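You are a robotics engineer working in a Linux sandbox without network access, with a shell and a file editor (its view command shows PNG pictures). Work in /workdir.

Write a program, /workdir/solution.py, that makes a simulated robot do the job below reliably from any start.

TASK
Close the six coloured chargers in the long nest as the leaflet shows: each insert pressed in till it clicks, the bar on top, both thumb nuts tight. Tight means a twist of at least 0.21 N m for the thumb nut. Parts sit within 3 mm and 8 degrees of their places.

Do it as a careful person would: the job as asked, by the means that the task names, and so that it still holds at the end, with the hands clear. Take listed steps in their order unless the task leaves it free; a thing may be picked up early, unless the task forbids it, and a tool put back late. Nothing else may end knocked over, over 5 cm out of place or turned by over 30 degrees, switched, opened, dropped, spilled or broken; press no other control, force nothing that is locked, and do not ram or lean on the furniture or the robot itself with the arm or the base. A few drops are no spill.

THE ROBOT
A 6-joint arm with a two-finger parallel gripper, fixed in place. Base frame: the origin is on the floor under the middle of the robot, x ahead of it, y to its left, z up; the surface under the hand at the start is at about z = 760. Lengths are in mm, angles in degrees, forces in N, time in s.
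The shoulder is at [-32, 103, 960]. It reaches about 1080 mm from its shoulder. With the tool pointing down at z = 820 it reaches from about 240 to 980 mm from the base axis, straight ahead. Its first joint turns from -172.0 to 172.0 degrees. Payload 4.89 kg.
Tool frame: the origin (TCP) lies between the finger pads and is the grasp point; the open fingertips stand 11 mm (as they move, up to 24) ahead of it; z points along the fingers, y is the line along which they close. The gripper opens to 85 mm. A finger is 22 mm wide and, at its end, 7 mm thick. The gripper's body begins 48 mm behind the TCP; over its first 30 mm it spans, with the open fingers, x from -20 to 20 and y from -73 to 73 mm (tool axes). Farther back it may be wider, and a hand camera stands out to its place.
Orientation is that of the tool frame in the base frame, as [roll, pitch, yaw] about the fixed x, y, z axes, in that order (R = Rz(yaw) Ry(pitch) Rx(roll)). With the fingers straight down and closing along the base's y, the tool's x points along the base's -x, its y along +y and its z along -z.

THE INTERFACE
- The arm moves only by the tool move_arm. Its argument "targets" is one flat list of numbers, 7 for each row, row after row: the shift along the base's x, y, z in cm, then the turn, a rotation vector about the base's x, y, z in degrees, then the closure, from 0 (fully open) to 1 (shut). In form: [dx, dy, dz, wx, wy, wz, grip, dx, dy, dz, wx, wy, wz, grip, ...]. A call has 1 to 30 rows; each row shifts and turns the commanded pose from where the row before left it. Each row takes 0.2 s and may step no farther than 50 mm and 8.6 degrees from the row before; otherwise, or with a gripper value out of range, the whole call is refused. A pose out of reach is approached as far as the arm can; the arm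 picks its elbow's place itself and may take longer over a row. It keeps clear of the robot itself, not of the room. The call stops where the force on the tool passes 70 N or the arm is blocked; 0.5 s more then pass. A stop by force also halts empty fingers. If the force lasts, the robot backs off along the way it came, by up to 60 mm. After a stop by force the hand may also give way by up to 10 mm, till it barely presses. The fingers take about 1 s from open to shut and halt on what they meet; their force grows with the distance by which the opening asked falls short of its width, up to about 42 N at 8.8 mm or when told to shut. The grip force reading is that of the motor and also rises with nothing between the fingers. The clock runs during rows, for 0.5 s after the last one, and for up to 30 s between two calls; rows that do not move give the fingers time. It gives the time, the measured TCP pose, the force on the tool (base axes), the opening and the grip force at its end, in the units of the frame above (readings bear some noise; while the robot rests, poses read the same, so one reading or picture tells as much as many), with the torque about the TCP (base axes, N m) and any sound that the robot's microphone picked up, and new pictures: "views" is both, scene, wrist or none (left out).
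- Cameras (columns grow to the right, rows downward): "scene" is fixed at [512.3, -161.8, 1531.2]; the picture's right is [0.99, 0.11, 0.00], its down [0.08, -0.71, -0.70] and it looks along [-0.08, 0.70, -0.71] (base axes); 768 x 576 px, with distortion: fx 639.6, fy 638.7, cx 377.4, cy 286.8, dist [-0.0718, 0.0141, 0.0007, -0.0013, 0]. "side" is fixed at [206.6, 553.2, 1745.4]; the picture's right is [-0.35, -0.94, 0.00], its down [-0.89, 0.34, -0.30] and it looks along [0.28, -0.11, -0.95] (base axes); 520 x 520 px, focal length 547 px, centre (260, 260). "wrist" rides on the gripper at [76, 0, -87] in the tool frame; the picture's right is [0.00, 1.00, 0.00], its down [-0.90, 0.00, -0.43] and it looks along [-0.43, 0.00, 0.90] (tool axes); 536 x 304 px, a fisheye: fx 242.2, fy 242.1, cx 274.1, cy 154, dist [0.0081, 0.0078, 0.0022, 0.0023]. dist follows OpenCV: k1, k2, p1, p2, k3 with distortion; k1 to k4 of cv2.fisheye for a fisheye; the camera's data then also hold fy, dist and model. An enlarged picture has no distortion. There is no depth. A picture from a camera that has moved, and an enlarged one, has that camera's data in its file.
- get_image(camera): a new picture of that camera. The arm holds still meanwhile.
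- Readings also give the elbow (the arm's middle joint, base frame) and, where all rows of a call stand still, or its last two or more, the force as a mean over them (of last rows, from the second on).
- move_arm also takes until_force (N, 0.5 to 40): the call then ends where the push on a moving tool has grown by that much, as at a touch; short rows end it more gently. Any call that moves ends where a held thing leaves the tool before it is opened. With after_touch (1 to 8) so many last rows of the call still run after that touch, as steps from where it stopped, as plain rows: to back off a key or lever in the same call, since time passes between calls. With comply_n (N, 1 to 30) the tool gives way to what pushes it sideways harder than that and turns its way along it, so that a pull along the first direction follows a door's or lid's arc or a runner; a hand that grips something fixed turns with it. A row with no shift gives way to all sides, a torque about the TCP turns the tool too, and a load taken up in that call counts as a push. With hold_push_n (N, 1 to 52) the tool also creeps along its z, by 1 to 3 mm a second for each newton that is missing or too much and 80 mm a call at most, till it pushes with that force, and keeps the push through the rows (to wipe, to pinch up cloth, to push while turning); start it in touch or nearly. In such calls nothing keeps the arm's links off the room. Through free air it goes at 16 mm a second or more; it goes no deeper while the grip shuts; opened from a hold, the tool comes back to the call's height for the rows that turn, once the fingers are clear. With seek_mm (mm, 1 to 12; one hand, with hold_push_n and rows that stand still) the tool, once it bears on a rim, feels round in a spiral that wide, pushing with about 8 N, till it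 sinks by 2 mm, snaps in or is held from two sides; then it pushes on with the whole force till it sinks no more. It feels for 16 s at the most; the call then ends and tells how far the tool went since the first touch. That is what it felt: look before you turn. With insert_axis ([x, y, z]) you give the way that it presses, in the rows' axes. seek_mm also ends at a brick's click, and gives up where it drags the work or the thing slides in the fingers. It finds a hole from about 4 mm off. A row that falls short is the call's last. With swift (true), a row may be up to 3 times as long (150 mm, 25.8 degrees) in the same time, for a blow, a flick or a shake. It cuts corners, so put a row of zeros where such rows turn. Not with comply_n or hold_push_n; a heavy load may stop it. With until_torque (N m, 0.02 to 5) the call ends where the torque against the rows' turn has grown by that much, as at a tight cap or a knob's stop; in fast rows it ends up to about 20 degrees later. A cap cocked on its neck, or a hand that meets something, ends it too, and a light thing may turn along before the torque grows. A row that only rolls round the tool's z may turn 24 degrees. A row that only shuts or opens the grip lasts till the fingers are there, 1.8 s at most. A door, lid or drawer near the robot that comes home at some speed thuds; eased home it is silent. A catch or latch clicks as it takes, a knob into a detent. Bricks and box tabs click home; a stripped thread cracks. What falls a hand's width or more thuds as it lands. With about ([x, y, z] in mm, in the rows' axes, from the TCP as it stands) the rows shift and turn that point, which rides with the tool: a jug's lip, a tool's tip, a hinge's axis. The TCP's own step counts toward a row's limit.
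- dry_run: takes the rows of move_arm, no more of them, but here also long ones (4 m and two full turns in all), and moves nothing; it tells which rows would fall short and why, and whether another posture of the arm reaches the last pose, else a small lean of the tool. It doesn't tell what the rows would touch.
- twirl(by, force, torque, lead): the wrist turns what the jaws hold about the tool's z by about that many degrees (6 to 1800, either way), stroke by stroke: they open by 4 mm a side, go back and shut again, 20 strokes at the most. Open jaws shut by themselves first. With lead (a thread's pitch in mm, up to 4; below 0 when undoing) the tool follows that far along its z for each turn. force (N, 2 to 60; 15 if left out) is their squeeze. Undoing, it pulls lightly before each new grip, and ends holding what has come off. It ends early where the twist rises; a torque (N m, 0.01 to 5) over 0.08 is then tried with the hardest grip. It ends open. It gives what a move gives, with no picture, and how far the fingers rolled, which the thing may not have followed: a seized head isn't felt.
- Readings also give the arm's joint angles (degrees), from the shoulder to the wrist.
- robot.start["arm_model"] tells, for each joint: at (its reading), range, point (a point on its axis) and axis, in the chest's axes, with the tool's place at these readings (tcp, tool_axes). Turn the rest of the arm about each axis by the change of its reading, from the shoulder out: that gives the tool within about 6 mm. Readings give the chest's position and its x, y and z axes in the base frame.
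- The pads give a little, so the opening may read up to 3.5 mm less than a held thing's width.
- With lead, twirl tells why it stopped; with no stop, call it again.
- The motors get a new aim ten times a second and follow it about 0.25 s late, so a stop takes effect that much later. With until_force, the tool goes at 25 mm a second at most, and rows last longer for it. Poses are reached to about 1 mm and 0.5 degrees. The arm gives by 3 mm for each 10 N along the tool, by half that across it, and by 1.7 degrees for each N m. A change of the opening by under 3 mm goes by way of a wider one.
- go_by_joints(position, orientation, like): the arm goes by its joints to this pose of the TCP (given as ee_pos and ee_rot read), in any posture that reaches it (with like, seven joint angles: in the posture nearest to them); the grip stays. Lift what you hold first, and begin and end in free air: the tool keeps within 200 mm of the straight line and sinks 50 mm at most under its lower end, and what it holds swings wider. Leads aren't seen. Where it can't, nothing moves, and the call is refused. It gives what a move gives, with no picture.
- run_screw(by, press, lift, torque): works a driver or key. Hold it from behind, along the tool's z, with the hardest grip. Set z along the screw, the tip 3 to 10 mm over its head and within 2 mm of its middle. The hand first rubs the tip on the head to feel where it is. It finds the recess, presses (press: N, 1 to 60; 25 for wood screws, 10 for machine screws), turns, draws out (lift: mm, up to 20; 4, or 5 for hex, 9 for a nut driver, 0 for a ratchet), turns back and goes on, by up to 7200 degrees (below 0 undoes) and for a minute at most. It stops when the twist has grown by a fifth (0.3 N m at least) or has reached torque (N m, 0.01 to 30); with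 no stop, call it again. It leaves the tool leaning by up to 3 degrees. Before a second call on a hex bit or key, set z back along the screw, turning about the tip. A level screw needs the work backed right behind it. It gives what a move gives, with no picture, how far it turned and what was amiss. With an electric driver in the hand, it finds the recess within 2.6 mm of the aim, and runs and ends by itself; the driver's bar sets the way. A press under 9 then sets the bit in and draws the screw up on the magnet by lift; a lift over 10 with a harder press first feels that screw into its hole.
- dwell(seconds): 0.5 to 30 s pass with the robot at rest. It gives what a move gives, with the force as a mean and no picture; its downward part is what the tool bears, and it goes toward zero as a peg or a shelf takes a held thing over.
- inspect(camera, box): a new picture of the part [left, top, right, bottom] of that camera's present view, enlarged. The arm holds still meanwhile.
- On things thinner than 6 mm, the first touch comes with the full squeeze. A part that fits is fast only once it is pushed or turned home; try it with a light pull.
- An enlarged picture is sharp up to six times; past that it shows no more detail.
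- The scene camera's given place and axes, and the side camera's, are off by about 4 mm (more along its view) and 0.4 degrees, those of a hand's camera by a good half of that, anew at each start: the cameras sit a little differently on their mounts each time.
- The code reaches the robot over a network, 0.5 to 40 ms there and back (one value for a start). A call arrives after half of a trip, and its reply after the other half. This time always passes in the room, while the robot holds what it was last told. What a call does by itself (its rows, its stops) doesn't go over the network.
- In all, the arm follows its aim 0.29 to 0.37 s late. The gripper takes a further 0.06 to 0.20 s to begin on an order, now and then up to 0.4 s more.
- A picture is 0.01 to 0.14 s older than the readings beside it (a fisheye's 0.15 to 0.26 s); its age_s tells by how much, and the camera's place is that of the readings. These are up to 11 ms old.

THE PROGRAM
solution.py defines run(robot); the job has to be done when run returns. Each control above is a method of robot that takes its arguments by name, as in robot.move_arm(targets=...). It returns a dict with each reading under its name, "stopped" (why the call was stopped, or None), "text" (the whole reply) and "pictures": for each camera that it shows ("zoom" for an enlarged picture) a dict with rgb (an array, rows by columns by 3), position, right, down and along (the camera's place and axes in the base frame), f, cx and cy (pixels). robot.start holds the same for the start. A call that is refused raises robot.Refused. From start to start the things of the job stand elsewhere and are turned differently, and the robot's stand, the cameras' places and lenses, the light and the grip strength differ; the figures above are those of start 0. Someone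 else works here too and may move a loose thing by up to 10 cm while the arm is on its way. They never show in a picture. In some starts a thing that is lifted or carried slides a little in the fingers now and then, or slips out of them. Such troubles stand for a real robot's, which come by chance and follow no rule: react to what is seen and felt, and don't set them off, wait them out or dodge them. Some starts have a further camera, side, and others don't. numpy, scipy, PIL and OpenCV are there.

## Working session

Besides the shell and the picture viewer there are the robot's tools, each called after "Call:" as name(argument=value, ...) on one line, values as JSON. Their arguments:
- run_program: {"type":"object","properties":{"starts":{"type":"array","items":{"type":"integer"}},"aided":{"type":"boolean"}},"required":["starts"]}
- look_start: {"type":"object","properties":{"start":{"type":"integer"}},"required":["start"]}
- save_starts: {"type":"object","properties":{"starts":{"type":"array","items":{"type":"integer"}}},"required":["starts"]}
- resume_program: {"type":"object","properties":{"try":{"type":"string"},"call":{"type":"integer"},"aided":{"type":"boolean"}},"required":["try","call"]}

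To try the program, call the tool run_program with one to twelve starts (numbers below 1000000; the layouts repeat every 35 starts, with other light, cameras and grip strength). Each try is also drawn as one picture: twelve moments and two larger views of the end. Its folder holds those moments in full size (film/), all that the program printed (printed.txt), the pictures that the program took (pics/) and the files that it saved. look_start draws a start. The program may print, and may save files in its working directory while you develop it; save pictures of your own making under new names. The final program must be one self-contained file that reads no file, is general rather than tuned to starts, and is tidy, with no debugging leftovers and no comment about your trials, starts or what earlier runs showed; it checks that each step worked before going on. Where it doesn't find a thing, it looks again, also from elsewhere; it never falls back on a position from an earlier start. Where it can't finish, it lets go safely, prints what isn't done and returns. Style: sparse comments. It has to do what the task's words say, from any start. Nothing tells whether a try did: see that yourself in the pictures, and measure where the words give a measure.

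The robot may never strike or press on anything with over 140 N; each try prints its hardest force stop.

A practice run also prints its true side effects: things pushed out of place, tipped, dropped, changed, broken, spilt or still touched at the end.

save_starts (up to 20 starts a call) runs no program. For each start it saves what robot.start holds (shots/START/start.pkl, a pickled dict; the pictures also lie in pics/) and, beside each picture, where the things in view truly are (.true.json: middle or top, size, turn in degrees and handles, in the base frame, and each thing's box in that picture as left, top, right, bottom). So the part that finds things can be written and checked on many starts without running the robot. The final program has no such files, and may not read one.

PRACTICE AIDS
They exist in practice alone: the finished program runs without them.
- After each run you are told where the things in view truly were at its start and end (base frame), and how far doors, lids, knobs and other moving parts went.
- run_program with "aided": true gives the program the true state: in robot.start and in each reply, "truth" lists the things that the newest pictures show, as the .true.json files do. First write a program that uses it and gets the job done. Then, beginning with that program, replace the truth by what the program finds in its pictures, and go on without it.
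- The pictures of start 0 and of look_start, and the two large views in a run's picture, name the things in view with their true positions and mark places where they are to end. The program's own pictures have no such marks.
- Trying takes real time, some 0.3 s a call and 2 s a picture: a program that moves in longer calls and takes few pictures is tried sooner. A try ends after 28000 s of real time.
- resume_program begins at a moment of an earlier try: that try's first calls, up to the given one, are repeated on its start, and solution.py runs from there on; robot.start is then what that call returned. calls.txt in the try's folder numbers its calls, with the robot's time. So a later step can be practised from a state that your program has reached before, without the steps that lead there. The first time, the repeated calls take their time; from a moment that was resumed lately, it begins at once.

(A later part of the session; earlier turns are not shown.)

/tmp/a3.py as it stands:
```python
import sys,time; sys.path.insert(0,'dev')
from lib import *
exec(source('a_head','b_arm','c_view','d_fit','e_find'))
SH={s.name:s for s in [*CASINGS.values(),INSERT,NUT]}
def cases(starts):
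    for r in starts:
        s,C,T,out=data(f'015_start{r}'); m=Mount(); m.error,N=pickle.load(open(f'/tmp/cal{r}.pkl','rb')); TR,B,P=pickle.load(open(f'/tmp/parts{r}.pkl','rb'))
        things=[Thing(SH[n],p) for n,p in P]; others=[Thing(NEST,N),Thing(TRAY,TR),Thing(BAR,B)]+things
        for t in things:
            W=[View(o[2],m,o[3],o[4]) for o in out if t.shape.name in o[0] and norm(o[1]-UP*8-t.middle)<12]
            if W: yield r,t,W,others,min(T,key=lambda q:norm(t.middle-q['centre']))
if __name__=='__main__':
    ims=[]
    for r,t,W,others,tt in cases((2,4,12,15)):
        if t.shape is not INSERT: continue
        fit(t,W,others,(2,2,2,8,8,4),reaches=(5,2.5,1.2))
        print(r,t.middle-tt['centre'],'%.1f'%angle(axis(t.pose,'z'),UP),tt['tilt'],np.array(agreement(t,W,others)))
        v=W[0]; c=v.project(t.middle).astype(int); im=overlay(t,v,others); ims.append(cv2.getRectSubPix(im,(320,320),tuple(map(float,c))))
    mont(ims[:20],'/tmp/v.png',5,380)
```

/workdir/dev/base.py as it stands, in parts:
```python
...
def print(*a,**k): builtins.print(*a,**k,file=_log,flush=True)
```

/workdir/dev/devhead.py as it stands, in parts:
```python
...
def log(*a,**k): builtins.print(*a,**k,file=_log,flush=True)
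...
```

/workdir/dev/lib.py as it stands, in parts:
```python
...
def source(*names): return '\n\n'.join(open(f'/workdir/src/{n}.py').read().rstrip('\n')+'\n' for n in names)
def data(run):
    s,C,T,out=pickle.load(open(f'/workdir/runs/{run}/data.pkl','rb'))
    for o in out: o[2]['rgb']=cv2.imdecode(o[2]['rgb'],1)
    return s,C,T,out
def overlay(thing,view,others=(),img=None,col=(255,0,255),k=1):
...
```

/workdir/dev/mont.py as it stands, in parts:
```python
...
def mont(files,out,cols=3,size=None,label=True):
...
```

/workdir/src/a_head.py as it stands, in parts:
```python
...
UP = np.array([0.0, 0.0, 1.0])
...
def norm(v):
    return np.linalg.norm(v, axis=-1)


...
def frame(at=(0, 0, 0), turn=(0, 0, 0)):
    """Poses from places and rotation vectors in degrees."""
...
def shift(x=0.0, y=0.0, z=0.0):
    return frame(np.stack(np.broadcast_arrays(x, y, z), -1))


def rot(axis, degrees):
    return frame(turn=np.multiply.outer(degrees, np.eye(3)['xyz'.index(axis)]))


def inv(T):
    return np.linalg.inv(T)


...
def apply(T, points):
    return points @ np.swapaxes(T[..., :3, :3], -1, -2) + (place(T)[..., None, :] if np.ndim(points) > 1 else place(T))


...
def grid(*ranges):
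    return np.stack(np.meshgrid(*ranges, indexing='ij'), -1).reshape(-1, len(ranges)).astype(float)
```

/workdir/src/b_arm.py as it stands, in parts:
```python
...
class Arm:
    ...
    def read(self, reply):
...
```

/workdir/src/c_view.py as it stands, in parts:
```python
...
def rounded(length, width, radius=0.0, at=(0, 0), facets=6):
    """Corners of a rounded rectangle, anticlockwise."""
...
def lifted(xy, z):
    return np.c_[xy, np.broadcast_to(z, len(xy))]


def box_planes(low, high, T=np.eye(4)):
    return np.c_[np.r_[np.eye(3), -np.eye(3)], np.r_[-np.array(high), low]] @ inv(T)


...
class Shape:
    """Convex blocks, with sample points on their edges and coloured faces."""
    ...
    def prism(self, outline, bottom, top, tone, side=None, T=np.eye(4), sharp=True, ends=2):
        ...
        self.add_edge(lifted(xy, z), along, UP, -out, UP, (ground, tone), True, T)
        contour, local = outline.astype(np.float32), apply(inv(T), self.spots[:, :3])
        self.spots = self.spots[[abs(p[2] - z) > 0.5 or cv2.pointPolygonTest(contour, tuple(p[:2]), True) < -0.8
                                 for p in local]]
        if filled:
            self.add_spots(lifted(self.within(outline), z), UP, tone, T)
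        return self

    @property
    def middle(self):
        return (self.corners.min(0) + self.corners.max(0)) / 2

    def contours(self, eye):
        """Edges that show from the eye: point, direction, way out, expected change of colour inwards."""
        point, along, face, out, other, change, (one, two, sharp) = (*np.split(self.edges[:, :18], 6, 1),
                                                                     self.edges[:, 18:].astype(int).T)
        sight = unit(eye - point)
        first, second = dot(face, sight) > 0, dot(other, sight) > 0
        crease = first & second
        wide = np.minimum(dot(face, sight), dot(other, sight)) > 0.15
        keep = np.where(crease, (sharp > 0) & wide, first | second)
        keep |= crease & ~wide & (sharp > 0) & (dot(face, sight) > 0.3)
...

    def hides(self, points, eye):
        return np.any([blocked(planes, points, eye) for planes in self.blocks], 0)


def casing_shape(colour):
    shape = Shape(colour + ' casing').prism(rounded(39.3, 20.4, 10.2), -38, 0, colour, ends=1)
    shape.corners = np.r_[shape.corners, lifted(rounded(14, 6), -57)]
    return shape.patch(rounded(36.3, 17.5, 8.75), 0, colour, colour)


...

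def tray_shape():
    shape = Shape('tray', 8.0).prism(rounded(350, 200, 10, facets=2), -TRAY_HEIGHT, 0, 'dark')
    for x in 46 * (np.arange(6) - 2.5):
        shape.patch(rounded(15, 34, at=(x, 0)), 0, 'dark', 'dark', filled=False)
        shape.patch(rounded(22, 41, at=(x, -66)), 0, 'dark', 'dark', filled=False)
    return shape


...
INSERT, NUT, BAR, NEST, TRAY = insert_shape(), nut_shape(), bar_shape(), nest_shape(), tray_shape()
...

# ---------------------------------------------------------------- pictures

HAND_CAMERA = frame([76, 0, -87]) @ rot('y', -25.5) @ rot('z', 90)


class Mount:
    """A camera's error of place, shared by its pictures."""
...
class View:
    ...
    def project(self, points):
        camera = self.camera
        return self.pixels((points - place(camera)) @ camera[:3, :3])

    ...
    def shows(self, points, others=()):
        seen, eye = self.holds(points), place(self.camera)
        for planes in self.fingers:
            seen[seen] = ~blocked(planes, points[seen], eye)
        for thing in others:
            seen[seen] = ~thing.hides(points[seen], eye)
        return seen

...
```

View /tmp/v.png

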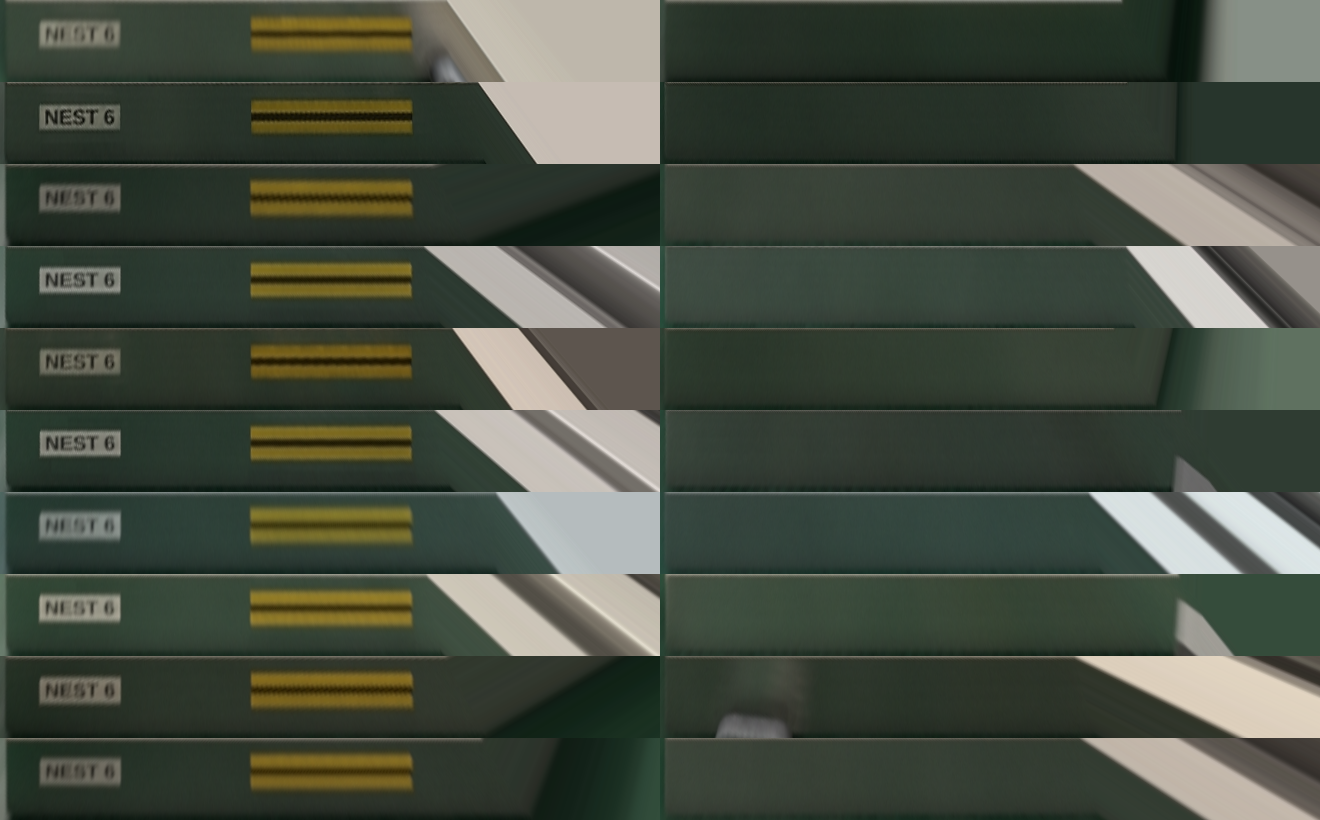

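```bash
cd /workdir && python3 - <<'E'
s=open('src/c_view.py').read()
s=s.replace("""    shape.corners = np.r_[shape.corners, lifted(rounded(14, 6), -57)]
""","""    shape.corners = np.r_[shape.corners, lifted(rounded(14, 6), -57)]
    shape.blocks.append(box_planes((-7, -3, -57), (7, 3, -38)))
""")
s=s.replace("""tray_shape()


class Thing""","""tray_shape()
LEAFLET = Shape('leaflet', 8.0).prism(rounded(420, 297, at=(0, 148.5)), -3, 0, 'pale')


class Thing""")
s=s.replace("""    def hides(self, points, eye):
        back = inv(self.pose)""","""    @property
    def corners(self):
        return apply(self.pose, self.shape.corners)

    def hides(self, points, eye):
        back = inv(self.pose)""")
s=s.replace("""HAND_CAMERA = frame([76, 0, -87]) @ rot('y', -25.5) @ rot('z', 90)


""","")
s=s.replace("""# ---------------------------------------------------------------- pictures

class""","""# ---------------------------------------------------------------- pictures

class""")
open('src/c_view.py','w').write(s)
E
cat > src/f_space.py <<'E'
# ---------------------------------------------------------------- free space

class Relief:
    """Heights over the bench, in cells of 1 mm, of all that the arm has to keep clear of."""
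    SIZE = 1040

    def __init__(self, origin, heights=None):
        self.origin, self.grown = origin, {}
        self.heights = np.zeros((self.SIZE, self.SIZE), np.uint8) if heights is None else heights.copy()

    def plus(self, things):
        relief = Relief(self.origin, self.heights)
        for thing in things:
            corners = thing.corners[:, :2] - self.origin[:2]
            low, high = np.clip([corners.min(0), corners.max(0) + 2], 0, self.SIZE).astype(int)
            window = relief.heights[low[0]:high[0], low[1]:high[1]]
            cells = grid(*map(np.arange, low, high)).astype(np.float32)
            for planes in thing.shape.blocks:
                planes = np.float32(planes @ inv(thing.pose) @ frame(self.origin))
                slope = np.where(np.abs(planes[:, 2]) < 1e-4, np.float32(1e-4), planes[:, 2])
                levels = -(planes[:, :2] @ cells.T + planes[:, 3:]) / slope[:, None]
                top, bottom = levels[slope > 0].min(0), levels[slope < 0].max(0)
                window[:] = np.maximum(window, np.where(top > bottom, np.clip(top + 0.5, 0, 255), 0).reshape(window.shape))
        return relief

    def under(self, points, margin=0):
        """The height of the highest thing within the margin of each point."""
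        if margin not in self.grown:
            square = int(0.42 * margin)
            heights = cv2.dilate(self.heights, np.ones((2 * square + 1,) * 2, np.uint8))
            self.grown[margin] = cv2.dilate(heights, cv2.getStructuringElement(cv2.MORPH_CROSS, (3, 3)),
                                            iterations=margin - square)
        cells = np.clip(points[..., :2] - self.origin[:2] + 0.5, 0, self.SIZE - 1).astype(np.int32)
        return self.grown[margin][cells[..., 0], cells[..., 1]]

    def overlap(self, points, margin=0, over=0.0):
        """How far each set of points has to rise to be clear."""
        heights = self.under(points, margin)
        return (heights + over * (heights > 0) + self.origin[2] - points[..., 2]).max(-1)


def ground_seen(view, things, bench):
    """For each pixel, the height down to which its ray is free; 255 where it meets something unknown."""
    logs = np.log(cv2.GaussianBlur(view.rgb, (0, 0), 1.0).astype(np.float32) + 10)
    green = logs[..., 1] - logs[..., 0] - 0.5 * np.maximum(logs[..., 2] - logs[..., 1], 0)
    busy = norm(np.concatenate(np.gradient(logs, axis=(0, 1)), -1)) > 0.13
    strange = cv2.morphologyEx(np.uint8((green < 0.17) | busy), cv2.MORPH_CLOSE, np.ones((7, 7), np.uint8))
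    ground = 255 * strange
    for thing in things:
        if np.all(apply(inv(view.camera), thing.corners)[:, 2] > 20):
            hull = cv2.convexHull(np.int32(view.project(thing.corners)))
            top = 0 if thing.shape is LEAFLET else int(np.clip(thing.corners[:, 2].max() - bench, 0, 254))
            cv2.polylines(cv2.fillConvexPoly(ground, hull, top), [hull], True, top, 11)
    return ground


def clutter(origin, views, things, step=3):
    """The relief of the other things on the bench: what no view shows to be empty."""
    cells = np.arange(0, Relief.SIZE, step) + step // 2
    floor = origin + lifted(grid(cells, cells), 0)
    grounds = [ground_seen(view, things, origin[2]) for view in views]
    heights = np.zeros(len(floor), np.uint8)
    for level in range(4, 45, 6):
        left, met = np.arange(len(floor)), np.zeros(len(floor), int)
        for view, ground in zip(views, grounds):
            points = floor[left] + level * UP
            seen = view.shows(points)
            u, v = view.project(points[seen]).astype(int).T
            met[left[seen]] += ground[v, u] == 255
            seen[seen] = ground[v, u] < level
            left = left[~seen]
        heights[left[met[left] > 1]] = level + 3
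    heights = cv2.morphologyEx(heights.reshape(len(cells), -1), cv2.MORPH_OPEN, np.ones((2, 2), np.uint8), anchor=(0, 0))
    return Relief(origin, np.kron(heights, np.ones((step, step), np.uint8))[:Relief.SIZE, :Relief.SIZE])
E
sed -i 's/    heights = cv2.morphologyEx(heights.reshape(len(cells), -1), cv2.MORPH_OPEN, np.ones((2, 2), np.uint8), anchor=(0, 0))/    heights = ndimage.grey_opening(heights.reshape(len(cells), -1), 2)/' src/f_space.py
cat > /tmp/b3.py <<'E'
exec(open('/tmp/a3.py').read().split("if __name__")[0]); exec(source('f_space'))
ims=[]
for r in (1,2,4,5,12,15):
    s,C,T,out=data(f'015_start{r}'); m=Mount(); m.error,N=pickle.load(open(f'/tmp/cal{r}.pkl','rb')); TR,B,P=pickle.load(open(f'/tmp/parts{r}.pkl','rb'))
    V=[View(o[2],m,o[3],o[4]) for o in out if o[0] in('over','tile')]
    L=Thing(LEAFLET,TR@shift(41,165,-28)@rot('x',60)); fit(L,V,spread=(8,8,0,3,0,2),basis=TR@shift(41,165,-28),reaches=(25,10,4))
    things=[L,Thing(TRAY,TR),Thing(NEST,N),Thing(BAR,B)]+[Thing(SH[n],p) for n,p in P]
    t0=time.time(); c=clutter(np.r_[TR[:2,3]-520,760],V,things); t1=time.time(); R=c.plus(things); t2=time.time(); R.under(np.zeros((1,3)),70); print(t1-t0,t2-t1,time.time()-t2)
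    im=np.dstack([np.minimum(R.heights*2.5,255)]*3).astype(np.uint8); im[...,2]=np.maximum(im[...,2],c.heights*5); im[...,0][c.heights>0]=0
    ims.append(cv2.warpAffine(im,cv2.getRotationMatrix2D((520,520),135,1),(1040,1040))[200:850,100:940])
mont(ims,'/tmp/v.png',2)
E
python3 /tmp/b3.py
```

```text
2.492232322692871 0.09534001350402832 0.010420799255371094
2.149749994277954 0.036089420318603516 0.007386445999145508
2.2132568359375 0.03340291976928711 0.007642507553100586
2.144359827041626 0.0509030818939209 0.007779121398925781
2.4368178844451904 0.04671931266784668 0.008211851119995117
2.1260740756988525 0.03489518165588379 0.007578849792480469
```

View /tmp/v.png

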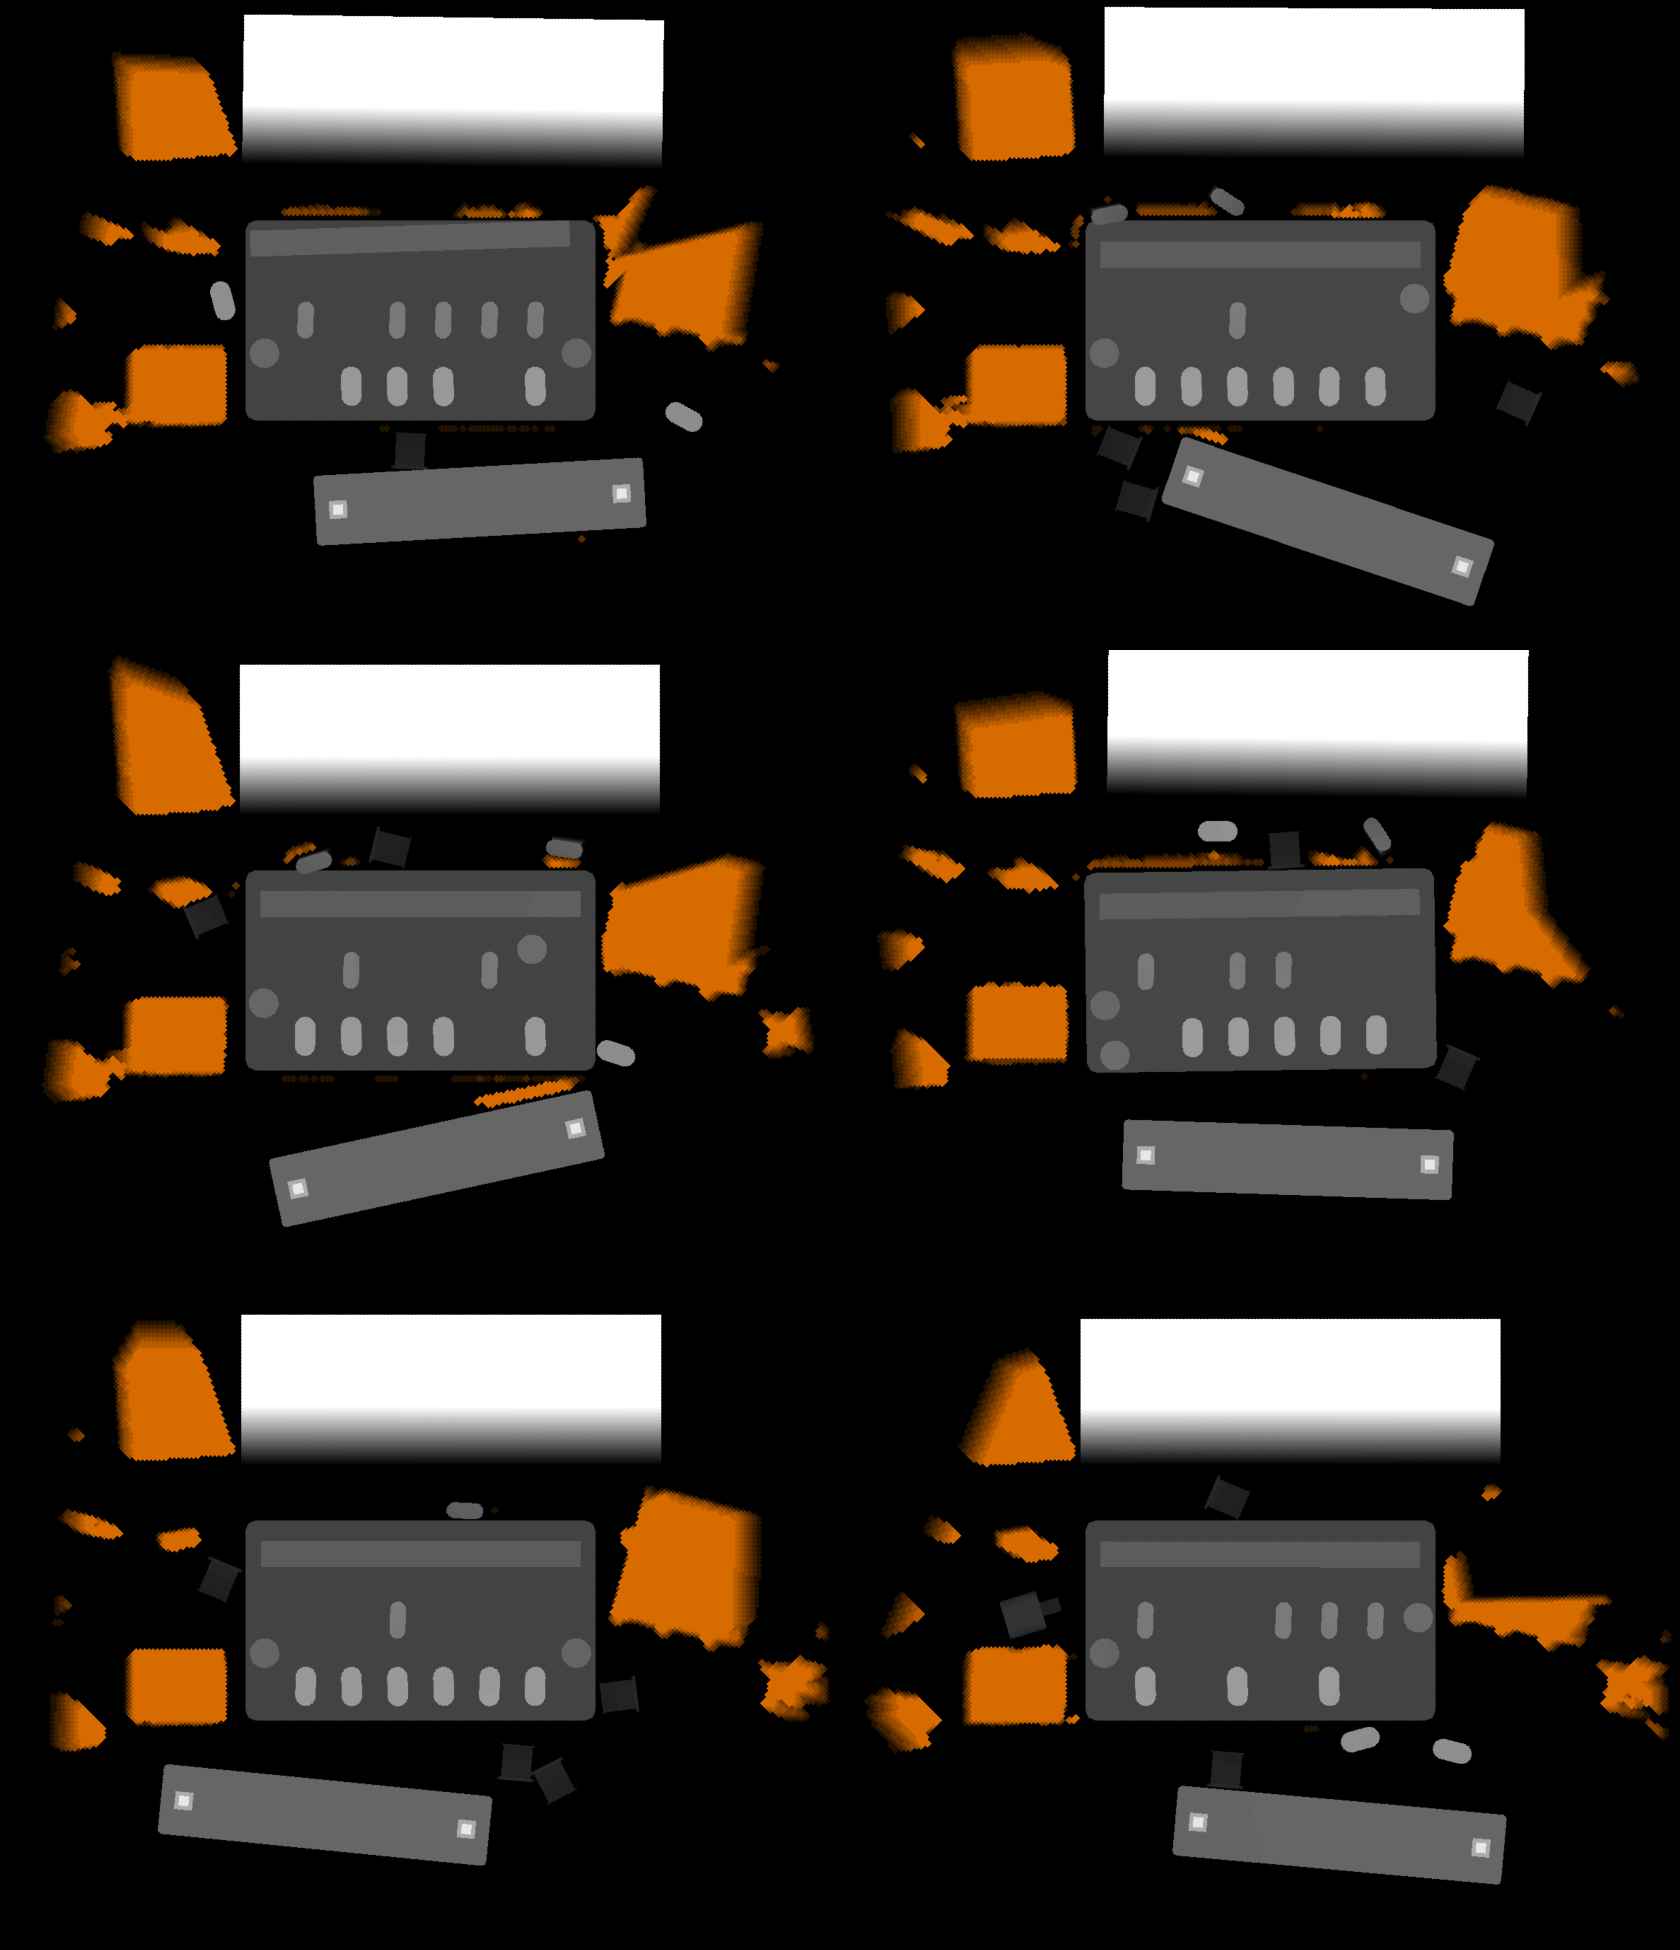

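```bash
cd /workdir && cat > /tmp/b4.py <<'E'
exec(open('/tmp/a3.py').read().split("if __name__")[0]); exec(source('f_space'))
ims=[]
for r in (2,5):
    s,C,T,out=data(f'015_start{r}'); m=Mount(); m.error,N=pickle.load(open(f'/tmp/cal{r}.pkl','rb')); TR,B,P=pickle.load(open(f'/tmp/parts{r}.pkl','rb'))
    V=[View(o[2],m,o[3],o[4]) for o in out if o[0] in('over','tile')]
    tray=Thing(TRAY,TR); V2=[View(o[2],m,o[3],o[4]) for o in out if 'bar' in o[0]]
    ims+=[overlay(tray,v) for v in V[1:4]+V2[:1]]
mont(ims,'/tmp/v.png',4,480)
E
python3 /tmp/b4.py
```

```text
(no output)
```

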